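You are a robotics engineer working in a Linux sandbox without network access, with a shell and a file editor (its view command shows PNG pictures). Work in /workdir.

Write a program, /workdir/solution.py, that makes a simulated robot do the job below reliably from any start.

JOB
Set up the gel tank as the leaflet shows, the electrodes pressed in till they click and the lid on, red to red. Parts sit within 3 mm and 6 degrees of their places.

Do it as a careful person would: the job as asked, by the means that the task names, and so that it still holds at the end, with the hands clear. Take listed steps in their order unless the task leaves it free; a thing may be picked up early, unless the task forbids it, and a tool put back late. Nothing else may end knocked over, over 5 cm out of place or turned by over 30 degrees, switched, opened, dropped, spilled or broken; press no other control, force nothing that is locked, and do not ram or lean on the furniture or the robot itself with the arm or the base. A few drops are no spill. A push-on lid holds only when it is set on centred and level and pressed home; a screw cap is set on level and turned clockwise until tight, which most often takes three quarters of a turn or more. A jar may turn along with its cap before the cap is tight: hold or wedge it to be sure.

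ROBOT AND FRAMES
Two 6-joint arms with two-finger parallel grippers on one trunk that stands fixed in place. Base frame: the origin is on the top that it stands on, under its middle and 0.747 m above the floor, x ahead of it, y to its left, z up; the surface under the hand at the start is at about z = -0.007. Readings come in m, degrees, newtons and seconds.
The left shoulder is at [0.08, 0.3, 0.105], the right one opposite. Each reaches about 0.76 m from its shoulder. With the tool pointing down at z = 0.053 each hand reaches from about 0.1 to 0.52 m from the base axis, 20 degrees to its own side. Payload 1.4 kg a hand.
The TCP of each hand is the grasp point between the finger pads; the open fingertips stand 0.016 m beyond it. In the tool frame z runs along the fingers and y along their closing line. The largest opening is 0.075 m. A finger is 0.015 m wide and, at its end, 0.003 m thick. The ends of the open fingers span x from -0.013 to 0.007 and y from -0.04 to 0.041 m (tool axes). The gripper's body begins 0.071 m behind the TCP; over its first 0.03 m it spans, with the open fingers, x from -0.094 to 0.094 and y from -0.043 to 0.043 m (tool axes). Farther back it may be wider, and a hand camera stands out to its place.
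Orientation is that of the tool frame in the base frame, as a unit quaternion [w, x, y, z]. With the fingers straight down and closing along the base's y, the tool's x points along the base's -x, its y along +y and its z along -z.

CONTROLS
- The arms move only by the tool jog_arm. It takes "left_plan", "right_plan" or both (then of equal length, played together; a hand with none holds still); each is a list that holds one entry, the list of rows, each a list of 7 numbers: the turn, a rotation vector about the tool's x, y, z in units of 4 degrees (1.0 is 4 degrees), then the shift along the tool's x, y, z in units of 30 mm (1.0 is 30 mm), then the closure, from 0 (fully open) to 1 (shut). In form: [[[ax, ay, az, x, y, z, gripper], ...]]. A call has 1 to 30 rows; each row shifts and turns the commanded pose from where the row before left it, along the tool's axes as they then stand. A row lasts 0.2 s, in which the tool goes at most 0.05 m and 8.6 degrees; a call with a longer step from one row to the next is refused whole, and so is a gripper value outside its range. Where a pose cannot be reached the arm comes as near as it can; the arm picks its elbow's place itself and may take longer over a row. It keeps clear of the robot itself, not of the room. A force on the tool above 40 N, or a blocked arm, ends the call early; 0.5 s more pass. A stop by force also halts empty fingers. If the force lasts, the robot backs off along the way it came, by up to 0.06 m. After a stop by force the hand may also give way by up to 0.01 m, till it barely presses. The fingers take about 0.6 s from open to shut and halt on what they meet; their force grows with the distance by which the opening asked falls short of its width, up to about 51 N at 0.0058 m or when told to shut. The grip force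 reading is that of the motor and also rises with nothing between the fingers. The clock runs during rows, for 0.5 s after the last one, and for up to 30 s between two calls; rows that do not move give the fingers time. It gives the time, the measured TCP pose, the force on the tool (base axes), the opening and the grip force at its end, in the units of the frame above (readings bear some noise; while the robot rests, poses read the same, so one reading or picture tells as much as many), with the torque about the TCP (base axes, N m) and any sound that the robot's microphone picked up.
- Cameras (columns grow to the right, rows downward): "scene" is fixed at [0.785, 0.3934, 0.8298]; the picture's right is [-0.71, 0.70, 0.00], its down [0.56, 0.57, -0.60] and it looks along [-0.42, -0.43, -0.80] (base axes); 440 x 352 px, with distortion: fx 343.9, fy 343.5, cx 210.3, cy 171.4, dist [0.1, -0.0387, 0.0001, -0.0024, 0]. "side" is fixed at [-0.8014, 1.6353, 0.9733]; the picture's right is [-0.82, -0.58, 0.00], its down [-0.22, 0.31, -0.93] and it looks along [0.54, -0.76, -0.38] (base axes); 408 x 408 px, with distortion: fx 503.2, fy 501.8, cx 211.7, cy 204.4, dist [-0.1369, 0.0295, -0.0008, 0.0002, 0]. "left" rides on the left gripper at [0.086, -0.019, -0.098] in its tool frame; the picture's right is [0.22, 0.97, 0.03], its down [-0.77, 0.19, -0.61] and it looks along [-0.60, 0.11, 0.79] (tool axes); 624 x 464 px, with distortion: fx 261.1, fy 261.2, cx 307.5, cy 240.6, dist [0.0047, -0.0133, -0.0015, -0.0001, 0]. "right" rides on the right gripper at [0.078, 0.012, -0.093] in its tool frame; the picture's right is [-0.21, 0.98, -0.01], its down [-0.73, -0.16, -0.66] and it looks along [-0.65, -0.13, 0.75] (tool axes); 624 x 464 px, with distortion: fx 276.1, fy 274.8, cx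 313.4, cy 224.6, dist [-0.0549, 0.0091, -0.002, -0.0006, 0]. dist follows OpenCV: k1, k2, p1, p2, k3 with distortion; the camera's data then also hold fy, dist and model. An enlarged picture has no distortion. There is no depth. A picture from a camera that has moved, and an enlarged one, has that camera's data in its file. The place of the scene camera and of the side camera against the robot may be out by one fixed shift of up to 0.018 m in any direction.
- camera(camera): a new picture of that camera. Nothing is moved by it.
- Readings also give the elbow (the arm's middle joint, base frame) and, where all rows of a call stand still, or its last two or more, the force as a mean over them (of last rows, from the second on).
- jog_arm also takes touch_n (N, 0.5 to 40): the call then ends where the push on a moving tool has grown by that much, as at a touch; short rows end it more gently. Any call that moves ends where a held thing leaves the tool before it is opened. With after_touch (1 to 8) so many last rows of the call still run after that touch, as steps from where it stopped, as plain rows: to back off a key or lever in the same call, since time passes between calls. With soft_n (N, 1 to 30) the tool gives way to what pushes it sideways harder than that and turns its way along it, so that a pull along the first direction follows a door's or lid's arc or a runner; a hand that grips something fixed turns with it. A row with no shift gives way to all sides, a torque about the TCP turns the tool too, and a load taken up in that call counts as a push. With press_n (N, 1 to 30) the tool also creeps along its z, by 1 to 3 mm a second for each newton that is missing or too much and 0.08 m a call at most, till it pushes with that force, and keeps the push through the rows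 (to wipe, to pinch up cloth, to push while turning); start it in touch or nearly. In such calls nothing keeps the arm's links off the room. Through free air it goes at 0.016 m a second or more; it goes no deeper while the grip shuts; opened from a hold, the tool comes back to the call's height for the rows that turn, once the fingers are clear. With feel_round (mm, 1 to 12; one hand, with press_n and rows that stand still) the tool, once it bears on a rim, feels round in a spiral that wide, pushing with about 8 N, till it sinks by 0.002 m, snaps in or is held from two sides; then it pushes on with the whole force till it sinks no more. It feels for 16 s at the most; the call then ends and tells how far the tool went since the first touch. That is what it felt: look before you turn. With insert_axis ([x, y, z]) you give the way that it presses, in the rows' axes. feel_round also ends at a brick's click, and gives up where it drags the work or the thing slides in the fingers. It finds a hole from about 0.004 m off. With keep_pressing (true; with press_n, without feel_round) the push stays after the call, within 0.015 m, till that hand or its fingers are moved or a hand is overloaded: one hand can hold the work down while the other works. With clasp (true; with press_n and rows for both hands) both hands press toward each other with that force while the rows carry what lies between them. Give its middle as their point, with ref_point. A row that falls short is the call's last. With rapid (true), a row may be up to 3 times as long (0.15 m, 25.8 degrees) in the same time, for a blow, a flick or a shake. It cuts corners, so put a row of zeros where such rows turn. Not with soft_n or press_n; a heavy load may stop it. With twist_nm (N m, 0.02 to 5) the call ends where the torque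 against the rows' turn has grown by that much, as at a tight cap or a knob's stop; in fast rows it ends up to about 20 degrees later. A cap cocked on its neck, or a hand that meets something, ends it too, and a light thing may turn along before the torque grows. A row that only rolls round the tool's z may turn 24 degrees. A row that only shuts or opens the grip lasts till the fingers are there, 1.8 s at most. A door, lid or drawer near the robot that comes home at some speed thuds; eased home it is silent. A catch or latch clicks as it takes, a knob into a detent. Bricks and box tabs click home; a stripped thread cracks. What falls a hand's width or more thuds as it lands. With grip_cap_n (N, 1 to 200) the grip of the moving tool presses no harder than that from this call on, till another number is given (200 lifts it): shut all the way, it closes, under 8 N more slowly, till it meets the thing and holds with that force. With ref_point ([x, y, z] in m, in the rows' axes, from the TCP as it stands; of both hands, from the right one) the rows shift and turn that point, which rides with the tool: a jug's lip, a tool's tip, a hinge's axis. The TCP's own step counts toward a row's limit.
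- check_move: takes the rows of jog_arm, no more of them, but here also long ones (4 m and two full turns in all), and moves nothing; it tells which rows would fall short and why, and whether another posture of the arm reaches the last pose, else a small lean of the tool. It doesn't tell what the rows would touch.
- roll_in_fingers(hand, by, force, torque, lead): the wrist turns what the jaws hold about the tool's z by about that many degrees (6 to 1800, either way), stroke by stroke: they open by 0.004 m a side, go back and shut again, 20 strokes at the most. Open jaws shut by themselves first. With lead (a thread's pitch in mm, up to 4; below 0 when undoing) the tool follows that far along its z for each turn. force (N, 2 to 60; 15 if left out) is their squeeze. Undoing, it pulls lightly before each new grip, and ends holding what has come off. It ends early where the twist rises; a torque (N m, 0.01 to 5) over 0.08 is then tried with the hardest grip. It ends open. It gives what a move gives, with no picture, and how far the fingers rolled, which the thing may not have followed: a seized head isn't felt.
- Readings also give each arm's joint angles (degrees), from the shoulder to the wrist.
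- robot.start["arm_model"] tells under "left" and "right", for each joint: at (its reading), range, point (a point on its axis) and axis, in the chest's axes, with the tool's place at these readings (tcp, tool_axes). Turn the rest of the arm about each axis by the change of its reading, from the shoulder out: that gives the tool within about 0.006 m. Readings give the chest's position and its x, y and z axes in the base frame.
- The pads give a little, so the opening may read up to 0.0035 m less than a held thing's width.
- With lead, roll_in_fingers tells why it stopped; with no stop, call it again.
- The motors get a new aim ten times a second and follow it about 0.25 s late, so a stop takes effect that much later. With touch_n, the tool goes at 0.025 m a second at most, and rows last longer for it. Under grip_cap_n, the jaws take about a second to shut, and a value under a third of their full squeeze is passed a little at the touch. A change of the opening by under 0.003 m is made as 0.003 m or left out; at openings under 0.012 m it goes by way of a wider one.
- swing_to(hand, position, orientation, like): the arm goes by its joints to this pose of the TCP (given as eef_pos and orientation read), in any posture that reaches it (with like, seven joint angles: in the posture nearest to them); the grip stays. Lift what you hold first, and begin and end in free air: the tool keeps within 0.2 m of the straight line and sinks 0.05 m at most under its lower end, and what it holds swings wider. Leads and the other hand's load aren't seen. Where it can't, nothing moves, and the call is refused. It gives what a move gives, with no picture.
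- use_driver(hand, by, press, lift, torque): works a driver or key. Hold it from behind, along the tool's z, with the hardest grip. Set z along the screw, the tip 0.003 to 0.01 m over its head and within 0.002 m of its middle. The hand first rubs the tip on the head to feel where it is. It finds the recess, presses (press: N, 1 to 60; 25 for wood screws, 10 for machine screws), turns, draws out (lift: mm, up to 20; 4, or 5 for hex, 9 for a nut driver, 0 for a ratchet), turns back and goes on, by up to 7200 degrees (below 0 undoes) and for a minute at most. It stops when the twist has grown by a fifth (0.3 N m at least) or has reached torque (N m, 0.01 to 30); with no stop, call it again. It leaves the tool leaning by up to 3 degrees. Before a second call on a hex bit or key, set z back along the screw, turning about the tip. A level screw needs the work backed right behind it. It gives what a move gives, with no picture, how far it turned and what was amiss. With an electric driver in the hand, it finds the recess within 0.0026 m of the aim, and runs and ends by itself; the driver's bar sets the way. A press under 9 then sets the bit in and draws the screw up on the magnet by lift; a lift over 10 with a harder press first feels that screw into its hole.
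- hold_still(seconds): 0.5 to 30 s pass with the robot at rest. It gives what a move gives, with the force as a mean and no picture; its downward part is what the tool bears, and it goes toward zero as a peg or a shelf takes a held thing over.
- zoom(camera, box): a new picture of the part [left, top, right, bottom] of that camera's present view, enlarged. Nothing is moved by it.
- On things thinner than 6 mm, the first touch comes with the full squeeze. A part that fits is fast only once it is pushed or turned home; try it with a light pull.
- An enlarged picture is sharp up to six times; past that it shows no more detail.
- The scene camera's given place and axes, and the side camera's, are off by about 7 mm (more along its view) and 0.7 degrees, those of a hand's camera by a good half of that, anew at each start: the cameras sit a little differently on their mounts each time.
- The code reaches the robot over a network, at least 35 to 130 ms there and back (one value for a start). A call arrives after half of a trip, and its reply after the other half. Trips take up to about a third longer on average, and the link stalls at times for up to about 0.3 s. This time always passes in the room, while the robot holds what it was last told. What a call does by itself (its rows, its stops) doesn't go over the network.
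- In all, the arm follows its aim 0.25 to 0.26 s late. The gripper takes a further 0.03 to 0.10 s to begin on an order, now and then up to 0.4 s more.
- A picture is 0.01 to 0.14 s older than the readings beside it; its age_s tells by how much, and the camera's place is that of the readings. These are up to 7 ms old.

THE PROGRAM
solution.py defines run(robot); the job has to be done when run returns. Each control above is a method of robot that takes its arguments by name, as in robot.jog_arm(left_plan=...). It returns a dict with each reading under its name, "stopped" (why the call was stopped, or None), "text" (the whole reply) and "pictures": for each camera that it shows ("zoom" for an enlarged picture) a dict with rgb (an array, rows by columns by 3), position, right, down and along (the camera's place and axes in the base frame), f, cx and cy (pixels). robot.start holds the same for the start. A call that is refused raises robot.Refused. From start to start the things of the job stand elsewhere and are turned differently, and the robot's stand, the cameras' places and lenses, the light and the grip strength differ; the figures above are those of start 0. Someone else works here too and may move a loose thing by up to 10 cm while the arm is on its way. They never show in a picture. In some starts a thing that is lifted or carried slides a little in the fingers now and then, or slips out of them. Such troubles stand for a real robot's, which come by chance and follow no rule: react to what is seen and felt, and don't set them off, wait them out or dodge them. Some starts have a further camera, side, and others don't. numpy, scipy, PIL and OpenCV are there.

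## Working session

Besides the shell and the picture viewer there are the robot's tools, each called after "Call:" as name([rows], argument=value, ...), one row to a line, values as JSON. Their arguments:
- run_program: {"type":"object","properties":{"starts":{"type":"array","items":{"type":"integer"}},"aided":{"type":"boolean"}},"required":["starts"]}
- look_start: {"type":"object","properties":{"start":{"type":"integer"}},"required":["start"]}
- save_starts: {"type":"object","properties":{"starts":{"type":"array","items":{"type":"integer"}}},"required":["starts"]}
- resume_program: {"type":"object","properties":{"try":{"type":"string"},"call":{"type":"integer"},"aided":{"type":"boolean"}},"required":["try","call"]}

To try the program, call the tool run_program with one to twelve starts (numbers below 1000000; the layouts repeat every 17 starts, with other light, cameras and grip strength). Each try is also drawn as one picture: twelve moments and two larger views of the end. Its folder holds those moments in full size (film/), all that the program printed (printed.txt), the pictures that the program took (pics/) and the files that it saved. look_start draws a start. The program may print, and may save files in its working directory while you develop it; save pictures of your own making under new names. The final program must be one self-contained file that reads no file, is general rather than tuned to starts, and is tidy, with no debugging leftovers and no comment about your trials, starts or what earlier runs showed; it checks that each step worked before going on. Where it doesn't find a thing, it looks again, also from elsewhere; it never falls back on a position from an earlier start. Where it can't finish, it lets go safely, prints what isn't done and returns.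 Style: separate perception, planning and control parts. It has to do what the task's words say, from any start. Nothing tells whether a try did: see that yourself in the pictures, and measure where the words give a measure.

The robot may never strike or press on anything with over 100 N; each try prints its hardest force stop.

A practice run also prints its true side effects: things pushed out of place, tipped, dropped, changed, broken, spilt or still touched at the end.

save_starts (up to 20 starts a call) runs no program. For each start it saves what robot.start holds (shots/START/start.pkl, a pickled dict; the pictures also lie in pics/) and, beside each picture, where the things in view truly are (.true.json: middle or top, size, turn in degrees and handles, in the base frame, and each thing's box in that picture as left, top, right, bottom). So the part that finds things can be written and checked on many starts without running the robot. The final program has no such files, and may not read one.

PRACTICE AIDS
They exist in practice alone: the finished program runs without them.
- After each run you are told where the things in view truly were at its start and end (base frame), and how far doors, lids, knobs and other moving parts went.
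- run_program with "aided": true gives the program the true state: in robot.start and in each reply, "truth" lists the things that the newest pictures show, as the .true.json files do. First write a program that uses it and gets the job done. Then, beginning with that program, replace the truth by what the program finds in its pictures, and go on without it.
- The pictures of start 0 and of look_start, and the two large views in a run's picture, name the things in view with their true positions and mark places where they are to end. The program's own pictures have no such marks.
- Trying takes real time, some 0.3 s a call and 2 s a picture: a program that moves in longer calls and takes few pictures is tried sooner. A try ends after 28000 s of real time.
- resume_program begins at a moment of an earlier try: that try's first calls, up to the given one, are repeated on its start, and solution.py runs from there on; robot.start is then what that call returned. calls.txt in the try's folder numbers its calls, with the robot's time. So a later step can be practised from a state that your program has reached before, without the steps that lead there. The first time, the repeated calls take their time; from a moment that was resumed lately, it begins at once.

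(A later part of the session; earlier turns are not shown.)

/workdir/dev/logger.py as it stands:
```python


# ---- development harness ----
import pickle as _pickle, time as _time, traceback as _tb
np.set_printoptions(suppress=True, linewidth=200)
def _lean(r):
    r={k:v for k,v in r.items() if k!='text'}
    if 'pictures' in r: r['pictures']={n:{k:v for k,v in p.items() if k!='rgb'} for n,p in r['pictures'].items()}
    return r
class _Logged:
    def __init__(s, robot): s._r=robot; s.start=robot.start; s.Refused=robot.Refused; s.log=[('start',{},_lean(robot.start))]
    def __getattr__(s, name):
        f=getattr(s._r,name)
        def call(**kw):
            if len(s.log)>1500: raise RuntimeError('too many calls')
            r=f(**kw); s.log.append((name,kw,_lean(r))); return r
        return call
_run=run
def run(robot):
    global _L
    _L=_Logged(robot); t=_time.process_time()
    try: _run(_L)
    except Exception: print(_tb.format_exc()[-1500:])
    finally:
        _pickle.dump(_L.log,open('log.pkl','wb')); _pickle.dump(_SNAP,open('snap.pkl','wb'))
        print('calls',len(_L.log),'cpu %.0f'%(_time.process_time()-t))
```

```bash
cd /workdir && cat dev/trace.py && cat dev/drop.py && cat build.sh && wc -l src/*.py
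```

```text
# ---- development trace ----
_TF=open('trace.txt','w')
def _p(*a): print(len(_L.log)-1,*a,file=_TF,flush=True)
_U=np.array([1e3]*3+[57.3]*3)
def _wrap(cls,name,after=None,before=None):
    f=getattr(cls,name,None)
    if f is None: return
    def g(*a,**k):
        if before: before(*a,**k)
        try: r=f(*a,**k)
        except Exception as e:
            _p('  !',name,repr(e)); raise
        if after: after(r,*a,**k)
        return r
    setattr(cls,name,g)
_Q=[]; _SNAP={}
def _conv(r,s,*a):
    th=[x for x in a if isinstance(x,Thing)][0]; fit=[x for x in a if isinstance(x,Fit)]
    if fit: _Q.append((th.name,fit[0].quality,fit[0].extent))
_wrap(World,'convincing',_conv)
_E={}
def _inn(s,h,th,fit,*a,**k): _E[th.name]=(fit.pull-between(fit.place,s.seen_from(h,th)))*_U
_wrap(World,'take_in',before=_inn)
def _looked(tag):
    def f(r,s,hand,*a,**k):
        best={}
        for n,q,e in _Q: best[n]=max(best.get(n,(0,0)),(q,e))
        _Q.clear(); ok={t.name for t in r}; W=getattr(s,'world',s)
        _p('  ',tag,hand.side[0],' '.join(f"{n[:5].strip()}{'+' if n in ok else '-'}{q:.2f}/{e:.0f}"+(f"({norm(_E[n][:3]):.1f},{norm(_E[n][3:]):.1f})" if n in _E else '') for n,(q,e) in best.items())); _E.clear()
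        _SNAP[len(_L.log)-1]=dict(side=hand.side,things={t.name:W.seen_from(hand,t) for t in W.known()},places={t.name:W.place(t) for t in W.known()},mount=W.belief[hand.mount],opening=hand.opening,scale=W.scale,tool=hand.tool(),joints=hand.joints,ok=ok,tank=W.tank.shape.drawing)
    return f
_wrap(World,'follow',_looked('look')); _wrap(Watch,'look_closely',_looked('zoom'))
def _extra(s): return {k:v for k,v in s.reply.items() if not k.startswith(('left','right','chest','stops so','stopped in')) and k not in('t','text','pictures','truth') and v}
def _followed(r,s,poses,*a,**k):
    e=np.kron(np.eye(2),poses[-1][:3,:3])@between(poses[-1],s.hand.tool())*_U
    _p('  move',s.hand.side[0],len(poses),(poses[-1][:3,3]*1e3).round(0),'err',e.round(1),'f',s.reply[s.hand.side+'_wrist_force'],k or '',_extra(s) or '')
_wrap(Arm,'follow',_followed)
_wrap(Arm,'press',lambda r,s,*a,**k:_p('  press',a[1:],k,(s.hand.tool()[:3,3]*1e3).round(1),'f',s.reply[s.hand.side+'_wrist_force'],_extra(s)))
_wrap(Arm,'set_opening',lambda r,s,*a,**k:_p('  grip',s.hand.opening,s.reply[s.hand.side+'_grip_force'],(s.hand.tool()[:3,3]*1e3).round(1),'f',s.reply[s.hand.side+'_wrist_force'],_extra(s) or ''))
_wrap(Assembly,'take',before=lambda s,th,g,*a,**k:_p('TAKE',th.name,g.hand.side,'lean %.0f'%np.degrees(np.arcsin(g.tool[2,0])),'open %.0f'%(g.opening*1e3),(s.world.place(th)[:3,3]*1e3).round(0)),
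      after=lambda r,s,th,g,*a,**k:th.holder is g.hand and _p('  in hand',(between(inv(g.tool),s.world.belief[th])*_U).round(1)))
def _seated(r,s,step,*a,**k):
    _p('HOME' if r else 'BLOCKED',step.thing.name,min((between(s.planner.seat(step,t),s.world.place(step.thing))*_U for t in (0,1)),key=lambda e:abs(e[5])).round(1),'scale %.3f'%s.world.scale)
_wrap(Assembly,'goes_home',_seated)
_wrap(Assembly,'put_down',before=lambda s,th,pl,*a:_p('PUT',th.name,(pl[:3,3]*1e3).round(0),round(bearing(pl[:3,0])/DEG)))
_wrap(Watch,'read_leaflet',lambda r,s:_p('LEAFLET',r))
_wrap(World,'forget',before=lambda s,th:th.sightings and _p('  forget',th.name,th.sightings,(s.place(th)[:3,3]*1e3).round(0)))
_wrap(World,'detect',lambda r,s,h,p,th:r and _p('  found',th.name,(s.place(th)[:3,3]*1e3).round(0),round(bearing(s.place(th)[:3,1])/DEG),'up',s.place(th)[2,:3].round(2)))
def _dump(W):
    return dict(mean=list(W.belief.mean.values()),cov=W.belief.covariance.copy(),hands={s:(h.joints,h.opening) for s,h in W.hands.items()},last={t.name:p for t,p in W.last_seen.items()},
        things={n:dict(holder=t.holder and t.holder.side,seated=t.seated,sightings=t.sightings,misses=t.misses,last_viewpoint=t.last_viewpoint,marks=dict(t.marks),shape=t.shape.drawing) for n,t in W.things.items()})
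_wrap(World,'follow',before=lambda s,h,p:_SNAP.__setitem__(('w',len(_L.log)-1),_dump(s)))
def _kind(th,tab): return 'tab' if tab in th.tabs else 'end' if tab in th.ends else 'rim%d'%th.rims.index(tab)
_wrap(Assembly,'grasp',before=lambda s,th,g:g.tab in th.tabs and not th.holder or _p('GRASP',th.name,g.hand.side,_kind(th,g.tab)))
_wrap(Planner,'meeting',lambda r,s,st,held:_p('MEET',_kind(st.thing,held.tab),'->',_kind(st.thing,r[0].tab),(r[1][:3,3]*1e3).round(),held.at(r[1])[:3,2].round(2),r[0].at(r[1])[:3,2].round(2)))


# ---- development: forced drops ----
_DROP={}; _OPEN=[False]; _A=[None]
_wrap(Assembly,'run',before=lambda s:_setup(s))
def _setup(s):
    global _rng
    _A[0]=s; _rng=np.random.default_rng(int(s.robot.start['pictures']['left']['rgb'].sum())%100000)
    for n in s.world.things: _DROP[n]=_rng.random()<_P_DROP
_rows0,_follow0=Arm._rows,Arm.follow
def _rows(s,aims):
    rows=_rows0(s,aims)
    if _OPEN[0]:
        for r in rows[-3:]: r[6]=float(1-(s.hand.opening+.008)/.075)
    return rows
def _follow(s,poses,touching=False):
    load=_A[0].world.load(s.hand)
    if load and _DROP[load.name] and len(poses)>7 and not touching:
        _DROP[load.name]=False; n=int(_rng.integers(3,len(poses)+1)) if _rng.random()<.4 else int(_rng.integers(3,min(11,len(poses))))
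        _OPEN[0]=True; _follow0(s,poses[:n]); _OPEN[0]=False; _p('DROP',load.name,n,len(poses)); s._play([s.aim]*3)
        raise Setback('drop')
    _follow0(s,poses,touching)
Arm._rows,Arm.follow=_rows,_follow
def print(*a,**k):
    import builtins
    if 'file' in k or not str(a[0]).startswith('Trouble'): builtins.print(*a,**k)
    else: _p(*a)
#!/bin/sh
# ./build.sh [final | drop P]
cd /workdir; cat src/*.py > solution.py
[ "$1" = final ] || cat dev/trace.py >> solution.py
[ "$1" = drop ] && { echo "_P_DROP=$2"; cat dev/drop.py; } >> solution.py
[ "$1" = final ] || cat dev/logger.py >> solution.py
python3 -m py_compile solution.py
   149 src/a_geometry.py
   271 src/b_kit.py
   350 src/c_vision.py
   437 src/d_world.py
    26 src/e_leaflet.py
   358 src/f_planning.py
   459 src/g_control.py
  2050 total
```

```bash
cd /workdir && sed -i "s/_wrap(World,'detect',lambda r,s,h,p,th:/_wrap(World,'detect',lambda r,s,h,p,th,*a,**k:/" dev/trace.py && grep -n "'detect'" dev/trace.py | cut -c1-100 && cat src/a_geometry.py src/b_kit.py
```

```text
50:_wrap(World,'detect',lambda r,s,h,p,th,*a,**k:r and _p('  found',th.name,(s.place(th)[:3,3]*1e3).
"""Sets up the gel tank as its leaflet shows: electrodes, tray, gates, combs and lid.

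Perception fits solid models of the kit to the hand cameras' pictures and keeps one belief about
where the parts are and how the arms' readings err. Planning picks an arm, a grip and a way for
each part. Control carries that out, looks at the result and tries again where it has to.

Poses are 4 x 4 matrices. Units are metres and radians, but the models are drawn in millimetres.
"""
import itertools
from contextlib import suppress
from dataclasses import dataclass, field
from functools import cached_property, lru_cache, partial

import cv2
import numpy as np
from numpy.linalg import inv, norm
from scipy.linalg import block_diag
from scipy.spatial import ConvexHull, cKDTree
from scipy.spatial.transform import Rotation

# ==================================================================================================
# Geometry
# ==================================================================================================

MM = 1e-3
DEG = np.pi / 180
X, Y, Z = np.eye(3)
BOTH = (-1, 1)
SIDES = ("left", "right")


def rot(vector):
    return cv2.Rodrigues(np.asarray(vector, float))[0]


def about(axis, angles):
    """The rotations about one axis by each of some angles."""
    cross, angles = np.cross(np.eye(3), axis), np.asarray(angles)[..., None, None]
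    return np.eye(3) + np.sin(angles) * cross + (1 - np.cos(angles)) * (cross @ cross)


def rotvec(rotation):
    return Rotation.from_matrix(rotation).as_rotvec()


def pose(rotation=np.eye(3), position=(0, 0, 0)):
    """A pose, or a stack of them for a stack of rotations."""
    matrix = np.zeros((*np.shape(rotation)[:-2], 4, 4))
    matrix[..., :3, :3], matrix[..., :3, 3], matrix[..., 3, 3] = rotation, position, 1
    return matrix


def shift(vector):
    return pose(position=vector)


def turn(vector):
    return pose(rot(vector))


def rescaled(place, factor):
    """A pose, or a stack of them, with its distance from the origin multiplied by a factor."""
    return pose(place[..., :3, :3], place[..., :3, 3] * factor)


def twist(step):
    """The pose made of a shift (first three numbers) and a rotation vector (last three)."""
    return pose(rot(step[3:]), step[:3])


def between(start, end):
    """The twist that leads from one pose to another, in the axes of the first."""
    step = inv(start) @ end
    return np.r_[step[:3, 3], rotvec(step[:3, :3])]


def apply(matrix, points):
    """Points moved by a pose, or by each of a stack of poses."""
    moved = np.atleast_2d(points) @ matrix[..., :3, :3].swapaxes(-1, -2) + matrix[..., None, :3, 3]
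    return moved if np.ndim(points) > 1 else moved[..., 0, :]


def unit(vectors):
    return vectors / np.maximum(norm(vectors, axis=-1, keepdims=True), 1e-12)


def bearing(vectors):
    return np.arctan2(vectors[..., 1], vectors[..., 0])


def wrapped(angle):
    return (angle + np.pi) % (2 * np.pi) - np.pi


def spread(millimetres, degrees):
    """The covariance of a twist from its standard deviations (one for all axes, or three)."""
    return np.diag(np.r_[np.ones(3) * millimetres * MM, np.ones(3) * degrees * DEG] ** 2)


class Chain:
    """An arm's kinematics: a turret, three joints that pitch, one that yaws and one that rolls."""

    JOINTS = [0, 1, 3, 4, 5, 6]

    def __init__(self, model, chest):
        self.at = np.radians(model["at"])[self.JOINTS]
        self.low, self.high = np.radians(model["range"])[self.JOINTS].T
        self.points = np.array(model["point"])[self.JOINTS] + chest
        self.axes = unit(np.array(model["axis"])[self.JOINTS])
        tool_axes = Rotation.from_matrix(np.transpose(model["tool_axes"])).as_matrix()
        self.home = pose(tool_axes, np.add(model["tcp"], chest))
        self.foot = self.points[0] * [1, 1, 0]
        self.wrist = self.points[5] + self.axes[5] * ((self.points[4] - self.points[5]) @ self.axes[5])
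        self.wrist_in_tool = apply(inv(self.home), self.wrist)
        self.plane = np.cross(self.axes[1], Z) + 1j * Z

    def forward(self, joints):
        result = np.eye(4)
        for point, axis, angle in zip(self.points, self.axes, joints - self.at):
            rotation = rot(axis * angle)
            result = result @ pose(rotation, point - rotation @ point)
        return result @ self.home

    def inverse(self, tool):
        """Joint angles for a pose, or for a stack. Places in the arm's plane are complex numbers."""
        _, across, _, _, yaw_axis, roll_axis = self.axes
        wrist = apply(tool, self.wrist_in_tool) - self.foot
        turret = wrapped(bearing(wrist) - bearing(self.wrist - self.foot))
        rest = about(Z, -turret) @ tool[..., :3, :3] @ self.home[:3, :3].T
        pointing = rest @ roll_axis
        yaw = np.arcsin(np.clip(pointing @ across, -1, 1)) - np.arcsin(across @ roll_axis)
        yaw *= np.sign(np.linalg.det([across, yaw_axis, roll_axis]))
        pitch = np.angle((roll_axis @ self.plane) / (pointing @ self.plane))
        upper, lower = np.diff(self.points[1:4], axis=0) @ self.plane
        end = ((about(Z, -turret) @ wrist[..., None])[..., 0] + self.foot - self.points[1]) @ self.plane
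        end -= np.exp(-1j * pitch) * ((self.wrist - self.points[3]) @ self.plane)
        cosine = (abs(end) ** 2 - abs(upper) ** 2 - abs(lower) ** 2) / (2 * abs(upper * lower))
        elbow = np.arccos(np.clip(cosine, -1, 1)) - np.angle(upper / lower)
        shoulder = np.angle((upper + lower * np.exp(-1j * elbow)) / end)
        rolled = (about(across, pitch) @ about(yaw_axis, yaw)).swapaxes(-1, -2) @ rest @ yaw_axis
        roll = np.arctan2(rolled @ np.cross(roll_axis, yaw_axis), rolled @ yaw_axis)
        angles = [turret * self.axes[0, 2], shoulder, elbow, pitch - shoulder - elbow, yaw, roll]
        return wrapped(self.at + np.stack(angles, -1))

    def margin(self, joints):
        """How far the joints are from their limits, and the elbow from being nearly straight."""
        upper, lower = np.diff(self.points[1:4], axis=0) @ self.plane
        bend = np.angle(upper / lower) + joints[..., 2] - self.at[2]
        return np.minimum(np.minimum(joints - self.low, self.high - joints).min(-1), (bend - 18 * DEG) / 2)


# ==================================================================================================
# Models of the kit and of the hand
# ==================================================================================================

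# Red, green, blue and opacity.
PAINTS = {
    "ground": (.66, .66, .66, 1), "grey": (.58, .58, .59, 1), "white": (.88, .87, .85, 1),
    "dark": (.2, .2, .23, 1), "black": (.12, .12, .12, 1), "red": (.75, .15, .13, 1),
    "gold": (.65, .45, .1, 1), "cream": (.8, .8, .64, 1), "blue": (.13, .3, .72, 1),
    "green": (.15, .55, .28, 1), "orange": (.85, .45, .12, 1), "glass": (.55, .68, .75, .45),
    "tinted": (.25, .42, .62, .75),
}
RGBA = np.array(list(PAINTS.values()))
TEETH = {"blue": 6, "green": 8, "orange": 12}


class Shape:
    """A union of painted convex solids, each given by its corners in millimetres."""

    SPACING = 2.5 * MM

    def __init__(self, solids):
        self.drawing = solids
        self.solids = [corners * MM for _, corners in solids]
        self.paint = np.array([list(PAINTS).index(paint) for paint, _ in solids])
        self.corners = np.concatenate(self.solids)
        self.low, self.high = self.corners.min(0), self.corners.max(0)
        self.planes = [self._planes(corners) for corners in self.solids]
        self.faces = np.concatenate(self.planes)
        self.first_face = np.cumsum([0] + [len(planes) for planes in self.planes[:-1]])

    @staticmethod
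    def _planes(corners):
        planes = ConvexHull(corners).equations
        return planes[np.unique(planes.round(6) + 0., axis=0, return_index=True)[1]]

    def gaps(self, points):
        """Roughly how far each point is from each solid; below zero inside it."""
        heights = points @ self.faces[:, :3].T + self.faces[:, 3]
        return np.maximum.reduceat(heights, self.first_face, axis=1)

    def resting(self, rotation, height=0):
        """The pose in which the shape, turned like this, has its lowest point at that height."""
        return pose(rotation, (height - (self.corners @ rotation[2]).min()) * Z)

    def paint_at(self, points):
        inside = self.gaps(points) < 0
        return np.where(inside.any(1), self.paint[inside.argmax(1)], -1)

    def hits(self, eye, rays):
        """At which multiple of each ray it enters each solid; infinite where it misses."""
        depth = -(self.faces[:, :3] @ eye + self.faces[:, 3]).astype(np.float32)
        slope = (self.faces[:, :3] @ rays.T).astype(np.float32)
        slope[slope == 0] = 1e-12
        crossing = depth[:, None] / slope
        enter = np.maximum.reduceat(np.where(slope < 0, crossing, 0), self.first_face)
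        leave = np.minimum.reduceat(np.where(slope > 0, crossing, np.inf), self.first_face)
        return np.where(enter < leave, enter, np.inf).T

    @cached_property
    def edges(self):
        """Each edge's two ends, the normals of its two faces and its paint."""
        found = []
        for corners, planes, paint in zip(self.solids, self.planes, self.paint):
            lies_on = abs(corners @ planes[:, :3].T + planes[:, 3]) < 1e-6
            for a, b in itertools.combinations(range(len(planes)), 2):
                ends = corners[lies_on[:, a] & lies_on[:, b]]
                if len(ends) == 2 and norm(ends[1] - ends[0]) > 1.5 * MM:
                    found.append((*ends, planes[a, :3], planes[b, :3], paint))
        return found

    @cached_property
    def samples(self):
        """Short pieces of the edges that can show: not buried, not on a flat seam, not doubled."""
        rows = []
        for start, end, first, second, paint in self.edges:
            length = norm(end - start)
            count = int(np.ceil(length / self.SPACING / max(1, length / .025) ** .5))
            rows += [(start + (end - start) * (i + .5) / count, (end - start) / length,
                      first, second, Z, length / count, first @ second > .8, paint)
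                     for i in range(count)]
        vectors = [(name, float, 3) for name in ("point", "tangent", "first", "second", "outward")]
        pieces = np.rec.array(rows, vectors + [("length", float), ("smooth", bool), ("paint", int)])
        ways = (pieces.first + pieces.second, pieces.first - pieces.second, pieces.second - pieces.first)
        around = np.array([self.paint_at(pieces.point + .04 * MM * way) for way in ways])
        clear, same = (around < 0) | (RGBA[around, 3] < 1), around == pieces.paint
        pieces.outward = unit((np.array(ways) * clear[..., None]).sum(0))
        keep = clear.any(0) & (pieces.smooth | same[0] | (same[1] == same[2]))
        for a, b in sorted(cKDTree(pieces.point).query_pairs(.15 * MM)):
            if keep[a] and keep[b]:
                keep[a if clear[1:, b].all() else b] = False
        return pieces[keep]


def block(x, y, z):
    """A box's corners; each extent is a pair, or a half width about zero."""
    spans = [(-span, span) if np.isscalar(span) else span for span in (x, y, z)]
    return np.array(list(itertools.product(*spans)), float)


def drum(x, radius, heights):
    angles = np.linspace(0, 2 * np.pi, 14, endpoint=False)
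    return np.array([[x + radius * np.cos(a), radius * np.sin(a), z] for z in heights for a in angles])


def mirrored(solids, *axes):
    """The solids together with their mirror images along the given axes."""
    for axis in axes:
        solids = solids + [(paint, corners * (1 - 2 * axis)) for paint, corners in solids]
    return solids


def tank_solids():
    ribs = [("white", block((x - 1.6, x + 1.6), (37.8, 42.3), (z, 49.6)))
            for x, z in ((52.5, 25.6), (62.8, 25.6), (84.5, 13.4), (99, 13.4))]
    return [
        ("black", block(116, 55.8, (0, 2.3))), ("grey", block(116, 55.8, (2.3, 10))),
        ("white", block(106.8, 48.4, (10, 13.4))), ("dark", block(64.3, 42.3, (13.4, 25.6))),
        ("red", block((66.5, 99.8), 37.3, (13.4, 13.5))),
        ("black", block((-99.8, -66.5), 37.3, (13.4, 13.5))),
        *mirrored([("glass", block(106.8, (42.3, 48.4), (13.4, 50))),
                   ("glass", block(110.8, (48.4, 52.4), (39.3, 43.8)))], Y),
        *mirrored([("glass", block((100.6, 106.8), 42.3, (13.4, 50))),
                   ("glass", block((106.8, 110.8), 48.4, (39.3, 43.8)))], X),
        *mirrored(ribs, X, Y),
    ]


def tray_solids():
    return [
        ("cream", block(50, 37.2, (2.8, 4.4))),
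        *[("red", block((x - 3, x + 3), 36, (4.4, 4.5))) for x in (-30, 0, 30)],
        *mirrored([("cream", block(50, (37.2, 41.3), (2.8, 14.4)))], Y),
        *mirrored([("cream", block((2.5, 27.5), (37.2, 41.3), (14.4, 22.7))),
                   ("cream", block((32.5, 50), (37.2, 41.3), (14.4, 22.7))),
                   ("cream", block((7.3, 22.7), (37.7, 40.9), (22.7, 43.7)))], X, Y),
    ]


def electrode_solids(paint):
    return [
        (paint, block(4.9, 41.5, (2.3, 8.3))), (paint, block(4.9, 41.5, (26.6, 34))),
        *mirrored([(paint, block(4.9, (32.1, 41.5), (8.3, 26.6)))], Y),
        (paint, block(4.9, 12.5, (34, 57.4))), ("gold", drum(0, 1.9, (57.4, 71))),
    ]


def gate_solids():
    return [("grey", block(3, 41.5, (2.1, 28))), ("grey", block(3, 17.7, (28, 45.4))),
            *mirrored([("black", block((3, 3.1), 36.1, (2.3, 5.4)))], X)]


def comb_solids(paint):
    pitch = 68 / TEETH[paint]
    teeth = [(paint, block(.8, (y + .17 * pitch, y + .83 * pitch), (0, 9)))
             for y in np.arange(TEETH[paint]) * pitch - 34]
    return [(paint, block(2, 41, (9, 24))), (paint, block(2, 17.6, (24, 39.7))), *teeth]


def lid_solids():
    return [("tinted", block(110, 52, (0, 35.2))), ("white", block(24.6, 6.9, (35.2, 54.2))),
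            ("red", drum(91, 9.1, (35.2, 48.5))), ("black", drum(-91, 9.1, (35.2, 48.5)))]


def rack_solids():
    """The posts of the racks on the kit's board, in the axes of the tank as it is laid out."""
    racks = [((-255, -190), -7, 9.5, 13), ((185, 230, 275), -7, 6.5, 25), ((291, 333), 122, 7.5, 15)]
    return [("white", block(half, 3, (0, height)) + (x, y + side * 40.5, 0))
            for row, y, half, height in racks for x in row for side in BOTH]


@lru_cache(None)
def finger_shape(opening, scale=1):
    """Both fingers in the tool's axes, opening millimetres apart, measured in the kit's scale."""
    tip, neck, root = (block(x, (opening / 2, opening / 2 + thickness), (z,)) / scale
                       for x, thickness, z in (((-7.3, 5.5), 2.7, 14.5), ((-27.6, 7.1), 7, -15.2),
                                               ((-55.2, 9.1), 21.7, -55)))
    return Shape(mirrored([("black", np.r_[tip, neck]), ("black", np.r_[neck, root])], Y))


RACKS = Shape(rack_solids())
PALM = Shape([("black", block((-94, 10), 65, (-110, -57)))])


@dataclass(eq=False)
class Tab:
    """A place to grip: the middle of the side that the fingers come from, the way in from there,
    the axis to close along, and sizes in millimetres."""

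    top: tuple
    way: np.ndarray
    closing: np.ndarray
    thickness: float
    depth: float
    slides: tuple = (0,)

    @property
    def middle(self):
        return self.top + self.depth / 2 * self.way


@dataclass(eq=False)
class Thing:
    """A piece of the kit. Its origin is the middle of its underside; the tank's red end is at +x."""

    name: str
    shape: Shape
    marks: dict
    tabs: list = field(default_factory=list)
    reversible: bool = True
    least_quality: float = .27
    holder: object = None
    seated: bool = False
    sightings: int = 0
    misses: int = 0
    last_viewpoint: np.ndarray = None

    @property
    def is_thin(self):
        return self.shape.high[0] < 10 * MM

    @property
    def is_drab(self):
        return set(self.marks) <= {"grey", "black"}

    @cached_property
    def ends(self):
        """Where one hand can hold a thin part while the other changes its grip."""
        thickness = 2 * self.shape.high[0] / MM
        return [Tab((0, side * 41.3, 16.5), -side * Y, X, thickness, 11) for side in BOTH if self.is_thin]

    @cached_property
    def rims(self):
        """Where a thin part that lies flat can be taken by its edges: across a strip as wide as a finger."""
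        if not self.is_thin:
            return []
        half, top, rims = self.shape.high[0] / MM, self.tabs[0].top[2], []
        strips = [(Y, side * y, Z) for y in (9, 27, 34, 41) for side in BOTH] + [(Z, top - 8, Y), (Z, top - 2, Y)]
        for along, at, closing in strips:
            span = np.concatenate([corners @ closing for _, corners in self.shape.drawing
                                   if min(corners @ along) - 6.5 < at < max(corners @ along) + 6.5])
            middle = at * along + (span.min() + span.max()) / 2 * closing
            rims += [Tab(middle + side * half * X, -side * X, closing, np.ptp(span), 2 * half) for side in BOTH]
        return rims


def make_kit():
    """The things by name. Their marks are points that have to show in a certain colour."""
    plate = block((0,), (-30, -15, 0, 15, 30), (14, 21))
    frame = np.r_[block((0,), (-36, -18, 0, 18, 36), (30,)), block((0,), 6, (42, 52))]
    things = [
        Thing("tank", Shape(tank_solids()), {"red": block((72, 82, 92), (-25, 0, 25), (13.5,))},
              reversible=False, least_quality=.3),
        Thing("tray", Shape(tray_solids()),
              {"red": block((-30, 0, 30), (-24, -8, 8, 24), (4.5,)),
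               "cream": block((-42, -15, 15, 42), (-20, 0, 20), (4.5,))},
              [Tab((x, y, 43.7), -Z, Y, 3.6, 15) for x in (-15, 15) for y in (-39.3, 39.3)]),
        Thing("lid", Shape(lid_solids()),
              {"tinted": block((-65, -45, 45, 65), 30, (35,)), "red": drum(91, 6, (44,))},
              [Tab((0, 0, 54.2), -Z, Y, 14, 15), Tab((0, 0, 54.2), -Z, X, 50, 15)], reversible=False),
    ]
    things += [Thing(f"{paint} electrode", Shape(electrode_solids(paint)), {paint: frame},
                     [Tab((0, 0, 57.4), -Z, X, 10, 17)], least_quality=.38) for paint in ("red", "black")]
    things += [Thing(f"{paint} comb", Shape(comb_solids(paint)), {paint: plate},
                     [Tab((0, 0, 39.7), -Z, X, 4, 14, (0, -8, 8))]) for paint in TEETH]
    things += [Thing(f"{which} gate", Shape(gate_solids()), {"grey": plate},
                     [Tab((0, 0, 45.7), -Z, X, 6, 16, (0, -8, 8))], least_quality=.34)
               for which in ("first", "second")]
    return {thing.name: thing for thing in things}
```

```bash
cd /workdir && cat src/c_vision.py src/e_leaflet.py
```

```text
# ==================================================================================================
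# Perception: models in a single picture
# ==================================================================================================

# Turns red, green and blue into brightness and two colour differences.
OPPONENT = np.array([[.4, .4, .4], [.71, -.71, 0], [-.41, -.41, .82]], np.float32)

# Hue with its tolerance (degrees), and the ranges of saturation and of brightness against the table.
ANY = (0, 9)
COLOURS = {
    "red": (0, 22, (.2, 1), ANY), "orange": (31, 17, (.3, 1), ANY), "green": (125, 40, (.25, 1), ANY),
    "blue": (222, 28, (.28, 1), ANY), "tinted": (208, 25, (.12, .6), ANY), "cream": (0, 180, (0, .3), ANY),
    "grey": (0, 180, (0, .16), (.33, 9)), "black": (0, 180, (0, .5), (0, .6)),
}


class Picture:
    """A camera's picture with its lens. Points are given in the camera's axes."""

    DIRECTIONS = 12

    def __init__(self, data, white=None):
        self.rgb = np.ascontiguousarray(data["rgb"])
        self.size = np.array(self.rgb.shape[1::-1])
        self.focal = np.array([data["f"], data.get("fy", data["f"])], float)
        self.centre = np.array([data["cx"], data["cy"]], float)
        self.distortion = np.array(data.get("dist", np.zeros(5)), float)
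        axes = np.transpose([data["right"], data["down"], data["along"]])
        self.place = pose(Rotation.from_matrix(axes).as_matrix(), data["position"])
        self.white = self._table_colour() if white is None else white

    def _table_colour(self):
        pixels = self.rgb[::4, ::4].reshape(-1, 3) + 1.
        level = pixels.mean(1)
        lit = pixels[(level >= np.median(level) * .8) & (pixels.max(1) < 250)]
        lit = lit if len(lit) > 100 else pixels
        return np.median(lit / lit.mean(1, keepdims=True), axis=0) * np.percentile(level, 70)

    def white_in(self, enlarged, box):
        """The table's colour in an enlargement of a box, which has a colour cast of its own."""
        left, top, right, bottom = box
        own, other = (cv2.resize(rgb, (32, 24), interpolation=cv2.INTER_AREA).reshape(-1, 3) + 1.
                      for rgb in (self.rgb[top:bottom, left:right], np.ascontiguousarray(enlarged)))
        lit = (np.maximum(own, other).max(1) < 250) & (own.min(1) > 40)
        return self.white * (np.median(other[lit] / own[lit], axis=0) if lit.sum() > 20 else 1)

    def project(self, points):
        x, y = np.moveaxis(np.clip(points[..., :2] / np.maximum(points[..., 2:], 1e-4), -9, 9), -1, 0)
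        k1, k2, p1, p2 = self.distortion[:4]
        square = np.minimum(x * x + y * y, 3)
        gain = 1 + square * (k1 + k2 * square)
        bent = [x * gain + 2 * p1 * x * y + p2 * (square + 2 * x * x),
                y * gain + 2 * p2 * x * y + p1 * (square + 2 * y * y)]
        return np.stack(bent, -1) * self.focal + self.centre

    def rays(self, pixels):
        rays = np.ones((*pixels.shape[:-1], 3))
        rays[..., :2] = (pixels - self.centre) / self.focal
        for _ in range(12):
            rays[..., :2] += .7 * (pixels - self.project(rays)) / self.focal
        return rays

    def holds(self, pixels, border=3):
        return ((pixels > border) & (pixels < self.size - 1 - border)).all(-1)

    def index(self, pixels):
        column, row = np.moveaxis(np.clip(np.rint(pixels), 0, self.size - 1).astype(int), -1, 0)
        return row, column

    @cached_property
    def smooth(self):
        return cv2.GaussianBlur(self.rgb.astype(np.float32), (0, 0), .6)

    @cached_property
    def opponent(self):
        return self.smooth @ OPPONENT.T

    @cached_property
    def hsv(self):
        return cv2.cvtColor((self.smooth / self.white + .05).astype(np.float32), cv2.COLOR_RGB2HSV)

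    def is_coloured(self, colour, pixels=None):
        """Which of the pixels, or of all pixels, have this colour."""
        middle, tolerance, (least, most), (darkest, brightest) = COLOURS[colour]
        hsv = self.hsv if pixels is None else self.hsv[self.index(pixels)]
        hue, saturation, value = np.moveaxis(hsv, -1, 0)
        return ((abs((hue - middle + 180) % 360 - 180) <= tolerance) & (saturation >= least)
                & (saturation <= most) & (value >= darkest) & (value <= brightest))

    @cached_property
    def segments(self):
        """The ends of the straight lines in the picture."""
        darkest = (self.smooth * (self.white.min() / self.white)).min(2).astype(np.uint8)
        found = cv2.createLineSegmentDetector(cv2.LSD_REFINE_STD, 1., .6, 1.2).detect(darkest)[0]
        ends = np.zeros((0, 2, 2)) if found is None else found.reshape(-1, 2, 2).astype(float)
        return ends[norm(ends[:, 1] - ends[:, 0], axis=1) > 5]

    def direction_bin(self, vectors):
        return np.rint(bearing(vectors) / np.pi * self.DIRECTIONS).astype(int) % self.DIRECTIONS

    @cached_property
    def line_nearness(self):
        """For each direction a map that is 1 on lines running that way and fades off them."""
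        angles = bearing(self.segments[:, 1] - self.segments[:, 0])
        maps = []
        for direction in np.arange(self.DIRECTIONS) * np.pi / self.DIRECTIONS:
            canvas = np.ones(self.rgb.shape[:2], np.uint8)
            lines = self.segments[abs(np.sin(angles - direction)) < .3]
            cv2.polylines(canvas, list(np.rint(lines).astype(np.int32)), False, 0)
            maps.append(1 / (1 + (np.minimum(cv2.distanceTransform(canvas, cv2.DIST_L2, 3), 99) / 2) ** 3))
        return np.array(maps)


def cast(scene, rays):
    """Where rays from the camera enter the solids of a scene (shapes with poses), and their paints."""
    depths = [shape.hits(-place[:3, 3] @ place[:3, :3], rays @ place[:3, :3]) for shape, place in scene]
    return np.concatenate(depths, 1), np.concatenate([shape.paint for shape, _ in scene])


def transparency(scene, points):
    """How much of each point's light gets through the scene to the camera."""
    depth, paint = cast(scene, points)
    return np.where(depth < 1, 1 - RGBA[paint, 3], 1).prod(1)


def shade(scene, rays):
    """The plain colours that the scene shows along rays, and how far off its nearest surface is."""
    depth, paint = cast(scene, rays)
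    distance = np.minimum(depth.min(1) * norm(rays, axis=1), 1)
    colour, light, each = np.zeros((len(rays), 3)), np.ones((len(rays), 1)), np.arange(len(rays))
    for _ in range(4):
        nearest = depth.argmin(1)
        layer = RGBA[np.where(np.isfinite(depth[each, nearest]), paint[nearest], 0)]
        depth[each, nearest] = np.inf
        colour += light * layer[:, 3:] * layer[:, :3]
        light = light * (1 - layer[:, 3:])
    return colour, distance


class Outline:
    """The pieces of a shape's edges that should show in a picture, and the edges found near them."""

    MOST_PIECES = 700

    def __init__(self, picture, shape, place, others):
        self.picture, scene, pieces = picture, [(shape, place), *others], shape.samples
        to_eye = inv(place)[:3, 3] - pieces.point
        first, second = ((normal * to_eye).sum(1) > 0 for normal in (pieces.first, pieces.second))
        chosen = np.flatnonzero(np.where(pieces.smooth, first ^ second, first | second)
                                & picture.holds(picture.project(apply(place, pieces.point))))
        chosen = chosen[np.linspace(0, len(chosen) - 1, min(len(chosen), self.MOST_PIECES)).astype(int)]
        light = transparency(scene, apply(place, (pieces.point + .2 * MM * pieces.outward)[chosen]))
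        chosen, light = chosen[light > .4], light[light > .4]
        self.pieces = pieces = pieces[chosen]
        points = apply(place, pieces.point)
        aside = unit(np.cross(points, pieces.tangent @ place[:3, :3].T)) * points[:, 2:] / picture.focal[0]
        (left, left_depth), (right, right_depth) = shade(scene, points + aside), shade(scene, points - aside)
        self.contrast = (left - right) @ OPPONENT.T
        self.move_to(place)
        opacity = RGBA[pieces.paint, 3]
        least = (.35 + .4 * ((abs(left_depth - right_depth) > 12 * MM) & (opacity > .5))) * light
        plainness = np.clip(norm(self.contrast, axis=1) / .35, least, 1)
        self.weight = plainness * np.minimum(self.lengths / 5, 1) * opacity
        # Shade and glare can undo a moderate difference in brightness, but hardly one in colour.
        self.contrast[:, 0] -= np.clip(self.contrast[:, 0], -.35, .35)

    def move_to(self, place):
        """Projects the pieces; slope tells how a twist of the shape shifts each across itself."""
        points, step = apply(place, self.pieces.point), 1e-5
        self.pixels = self.picture.project(points)
        gradient = np.stack([self.picture.project(points + step * axis) - self.pixels
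                             for axis in place[:3, :3].T], -1) / step
        along = np.einsum("nij,nj->ni", gradient, self.pieces.tangent)
        self.lengths, self.along = norm(along, axis=1) * self.pieces.length, unit(along)
        self.across = self.along[:, ::-1] * [-1, 1]
        linear = np.einsum("ni,nij->nj", self.across, gradient)
        self.slope = np.c_[linear, np.cross(self.pieces.point, linear)]

    def search(self, reach):
        """Finds the strongest edges of fitting contrast within reach pixels of each piece."""
        steps = np.arange(-reach - 2, reach + 3)
        grid = (self.pixels[:, None, None] + self.across[:, None, None] * steps[:, None]
                + self.along[:, None, None] * np.array([-1.5, 0, 1.5])[:, None, None])
        values = cv2.remap(self.picture.opponent, grid.reshape(len(grid), -1, 2).astype(np.float32), None,
                           cv2.INTER_LINEAR, borderMode=cv2.BORDER_REPLICATE).reshape(len(grid), 3, -1, 3)
        profile = values.mean(1)
        rise = (profile[:, 2:] - profile[:, :-2]) / 2
        power = (rise ** 2).sum(-1)
        squareness = power / (power + (((values[:, 2] - values[:, 0])[:, 1:-1] / 3) ** 2).sum(-1) + 1e-6)
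        expected = norm(self.contrast, axis=1, keepdims=True)
        agreeing = np.maximum(np.einsum("ndc,nc->nd", rise, unit(self.contrast)), 0)
        response = np.where(expected > .17, agreeing, np.sqrt(power))
        before, at, after = response[:, :-2], response[:, 1:-1], response[:, 2:]
        peak = (at > before) & (at >= after)
        offset = steps[2:-2] + peak * (before - after) / np.minimum(2 * (before - 2 * at + after), -1e-6)
        faint = 1.5 + .012 * profile[:, 2:-2, 0] + 2 * expected
        strength = peak * at ** 2 / (at ** 2 + faint ** 2) * squareness[:, 1:-1] ** 3
        best = np.argsort(-strength, axis=1)[:, :reach // 2 + 2]
        self.strength, self.offset = (np.take_along_axis(v, best, 1).astype(np.float32)
                                      for v in (strength, offset))
        self.reach = reach

    def matcher(self, blur):
        """A function from the pieces' shifts to their support and to the edges that give it."""
        shifts = np.arange(-self.reach - 3 * blur, self.reach + 3 * blur, blur / 3, dtype=np.float32)
        pull = self.strength[:, None] * np.exp(-.5 * ((shifts[:, None] - self.offset[:, None]) / blur) ** 2)
        support, target = pull.max(2), np.take_along_axis(self.offset, pull.argmax(2), 1)
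        each = np.arange(len(support))

        def match(moved):
            column = np.clip(np.rint((moved - shifts[0]) * 3 / blur).astype(int), 0, len(shifts) - 1)
            return support[each, column], target[each, column]
        return match


@dataclass
class Fit:
    """A shape's pose in a camera's axes, the twist by which the edges alone would correct it, how
    firmly they fix it, the share of the outline that was found, and how much outline there was."""

    place: np.ndarray
    pull: np.ndarray
    information: np.ndarray
    quality: float
    extent: float


def best_twist(outline, twists, offset, stiffness):
    """Climbs from many twists towards the edges, held back by a prior, and keeps the best."""
    weight = outline.weight * min(1, 60 / outline.weight.sum())
    squares = (outline.slope[:, :, None] * outline.slope[:, None]).reshape(-1, 36)

    def ranked(candidates, match):
        strain = np.einsum("ki,ij,kj->k", candidates + offset, stiffness, candidates + offset)
        return candidates[np.argsort(strain / 4 - match(candidates @ outline.slope.T)[0] @ weight)]

    for blur, count in ((max(1.5, outline.reach / 6), 40), (max(1.1, outline.reach / 14), 15), (.8, 5)):
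        match = outline.matcher(blur)
        twists = ranked(twists, match)[:count]
        for _ in range(4):
            support, target = match(twists @ outline.slope.T)
            trust = support * weight * 2 / blur ** 2
            wanted = (trust * target) @ outline.slope - stiffness @ offset
            twists = np.linalg.solve((trust @ squares).reshape(-1, 6, 6) + stiffness, wanted[..., None])[..., 0]
    return ranked(twists, match)[0], match


def fit_shape(picture, shape, guess, doubt, others):
    """Fits a shape to the picture's edges near a guess with covariance doubt; None if out of sight."""
    place, outline, reach = guess, None, 0
    random = np.random.default_rng(0)
    for widening, count in ((1.5, 1200), (.15, 300), (.02, 100)):
        if outline is None or reach > 8:
            outline = Outline(picture, shape, place, others)
            if outline.weight.sum() < 5:
                return None
        outline.move_to(place)
        swing = np.sqrt(np.einsum("ni,ij,nj->n", outline.slope, doubt, outline.slope))
        reach = max(3, reach // 3) if reach else int(np.clip(2.5 * np.percentile(swing, 80) + 2, 4, 40))
        outline.search(reach)
        twists = random.multivariate_normal(np.zeros(6), doubt * widening, min(count, reach ** 3 // 8))
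        twists[0] = 0
        step, match = best_twist(outline, twists, between(guess, place), inv(doubt))
        place = place @ twist(step)
    support, target = match(outline.slope @ step)
    extent = outline.weight.sum()
    trust = 3 * support * outline.weight * min(1, 60 / extent)
    information = outline.slope.T @ (outline.slope * trust[:, None]) + inv(spread(50, 30))
    pull = np.linalg.solve(information, outline.slope.T @ (trust * (target - outline.slope @ step)))
    ways = outline.across.T * outline.weight
    weakest_way = np.linalg.eigvals(inv(ways @ outline.across + np.eye(2)) @ (ways * support) @ outline.across)
    quality = (support @ outline.weight / extent + weakest_way.real.min()) / 2
    return Fit(place, pull, information, quality, extent)


def colour_match(picture, thing, places):
    """For each pose the share of the thing's marks that have their colour, in the worst colour."""
    shares = []
    for colour, points in thing.marks.items():
        pixels = picture.project(apply(places, points * MM))
        shares.append((picture.is_coloured(colour, pixels) & picture.holds(pixels)).mean(-1))
    return np.min(shares, axis=0)


def poses_on_lines(lines, eye, shape, resting):
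    """All poses, shifted and turned on the table from resting, that put a long edge on a line.
    Each line is given by the rays from the eye to its ends."""
    lines = np.r_[lines, lines[:, ::-1]]
    edges = apply(resting, np.array([edge[:2] for edge in shape.edges]))
    lengths = norm((edges[:, 1] - edges[:, 0])[:, :2], axis=1)
    angles, origins = [], []
    for k in np.flatnonzero(lengths > .28 * lengths.max()):
        seen, own = (eye + lines * (edges[k, :, 2:] - eye[2]) / lines[..., 2:]) @ [1, 1j, 0], edges[k] @ [1, 1j, 0]
        seen = seen[abs(abs(seen[:, 1] - seen[:, 0]) / lengths[k] - .85) < .35]
        angle = np.angle((seen[:, 1] - seen[:, 0]) / (own[1] - own[0]))
        for mix in np.linspace([1, 0], [0, 1], max(3, int(lengths[k] / .025))):
            angles.append(angle)
            origins.append(seen @ mix - np.exp(1j * angle) * (own @ mix))
    angles, origins = np.concatenate(angles), np.concatenate(origins)
    return pose(about(Z, angles), np.outer(origins.real, X) + np.outer(origins.imag, Y)) @ resting


def line_match(picture, shape, places, count):
    """For each pose the share of so many pieces of the shape's outline that lie on lines of the picture."""
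    pieces = shape.samples[np.linspace(0, len(shape.samples) - 1, count).astype(int)]
    to_eye = inv(places)[:, None, :3, 3] - pieces.point
    first, second = ((normal * to_eye).sum(-1) > 0 for normal in (pieces.first, pieces.second))
    pixels = picture.project(apply(places, pieces.point))
    runs = picture.project(apply(places, pieces.point + pieces.tangent * pieces.length[:, None])) - pixels
    weight = norm(runs, axis=-1) * ((first ^ second) + .4 * (first & second & ~pieces.smooth))
    near = picture.line_nearness[(picture.direction_bin(runs), *picture.index(pixels))]
    return (near * weight * picture.holds(pixels)).sum(1) / (weight.sum(1) + 1e-9)


def best_matches(picture, thing, places, most, pieces=150):
    """So many of the poses that match the thing's colours best, ranked by colours and lines together,
    with their scores. A drab part has to show a face: seen edge-on it looks like any straight edge."""
    if thing.is_drab:
        places = places[abs((unit(places[:, :3, 3]) * places[:, :3, 0]).sum(1)) > .23]
    colours = colour_match(picture, thing, places)
    best = np.argsort(-colours, kind="stable")[:min(most, (colours > .2).sum())]
    scores = line_match(picture, thing.shape, places[best], pieces) * np.minimum(colours[best] + .4, 1)
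    ranks = np.argsort(-scores)
    return places[best[ranks]], scores[ranks]


def distinct(places, scores, count):
    """The first few of some ranked poses that differ from each other and match at all."""
    places, chosen = places[scores > .22], []
    while len(chosen) < count and len(places):
        best = places[0]
        chosen.append(best)
        alike = abs((places[:, :3, :2] * best[:3, :2]).sum(1)).min(1) > np.cos(8 * DEG)
        places = places[~alike | (norm(places[:, :3, 3] - best[:3, 3], axis=1) > 6 * MM)]
    return np.reshape(chosen, (-1, 4, 4))


def improved_matches(picture, thing, places):
    """Like best_matches for very many rough poses: the best are varied by chance, less and less."""
    random = np.random.default_rng(0)
    places, _ = best_matches(picture, thing, random.permutation(places), 80000, pieces=30)
    places, scores = best_matches(picture, thing, places[:4000], 4000)
    for size in (1, .6, .3):
        seeds = distinct(places, scores, 60)
        steps = random.normal(size=(50, 6)) * size * np.repeat([2 * MM, 5 * DEG], 3)
        varied = seeds[:, None] @ np.array([np.eye(4), *map(twist, steps)])
        places, scores = best_matches(picture, thing, varied.reshape(-1, 4, 4), 4000)
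    return places, scores


# ==================================================================================================
# Perception: the leaflet
# ==================================================================================================

def patches(picture, colour):
    """The middles and areas of the patches of one colour."""
    mask = picture.is_coloured(colour) & (picture.hsv[..., 1] > .4)
    mask = cv2.morphologyEx(mask.astype(np.uint8), cv2.MORPH_CLOSE, np.ones((3, 3)))
    _, _, stats, middles = cv2.connectedComponentsWithStats(mask)
    return [(middle, area) for middle, area in zip(middles[1:], stats[1:, cv2.CC_STAT_AREA]) if area > 40]


def drawn_combs(world, hand, picture):
    """Each drawing of the three combs close together in a row: its size, and the combs' colours from
    the tank's black end, which the leaflet draws on the left, to its red end."""
    boxes = [world.box(hand, picture, thing) for thing in world.known() if set(thing.marks) & set(TEETH)]
    for trio in itertools.product(*(patches(picture, colour) for colour in TEETH)):
        middles, areas = map(np.array, zip(*trio))
        ranks = np.argsort(-bearing(picture.rays(middles) @ hand.camera()[:3, :3].T))
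        first, second = np.diff(middles[ranks], axis=0) / np.sqrt(areas.mean())
        in_a_row = norm(first - second) < .45 and 1.2 < norm(first + second) < 4
        real = any(((middles > low) & (middles < high)).all(1).any() for low, high in boxes)
        if in_a_row and not real and areas.min() > areas.max() / 2.5:
            yield areas.min(), [list(TEETH)[rank] for rank in ranks]
```

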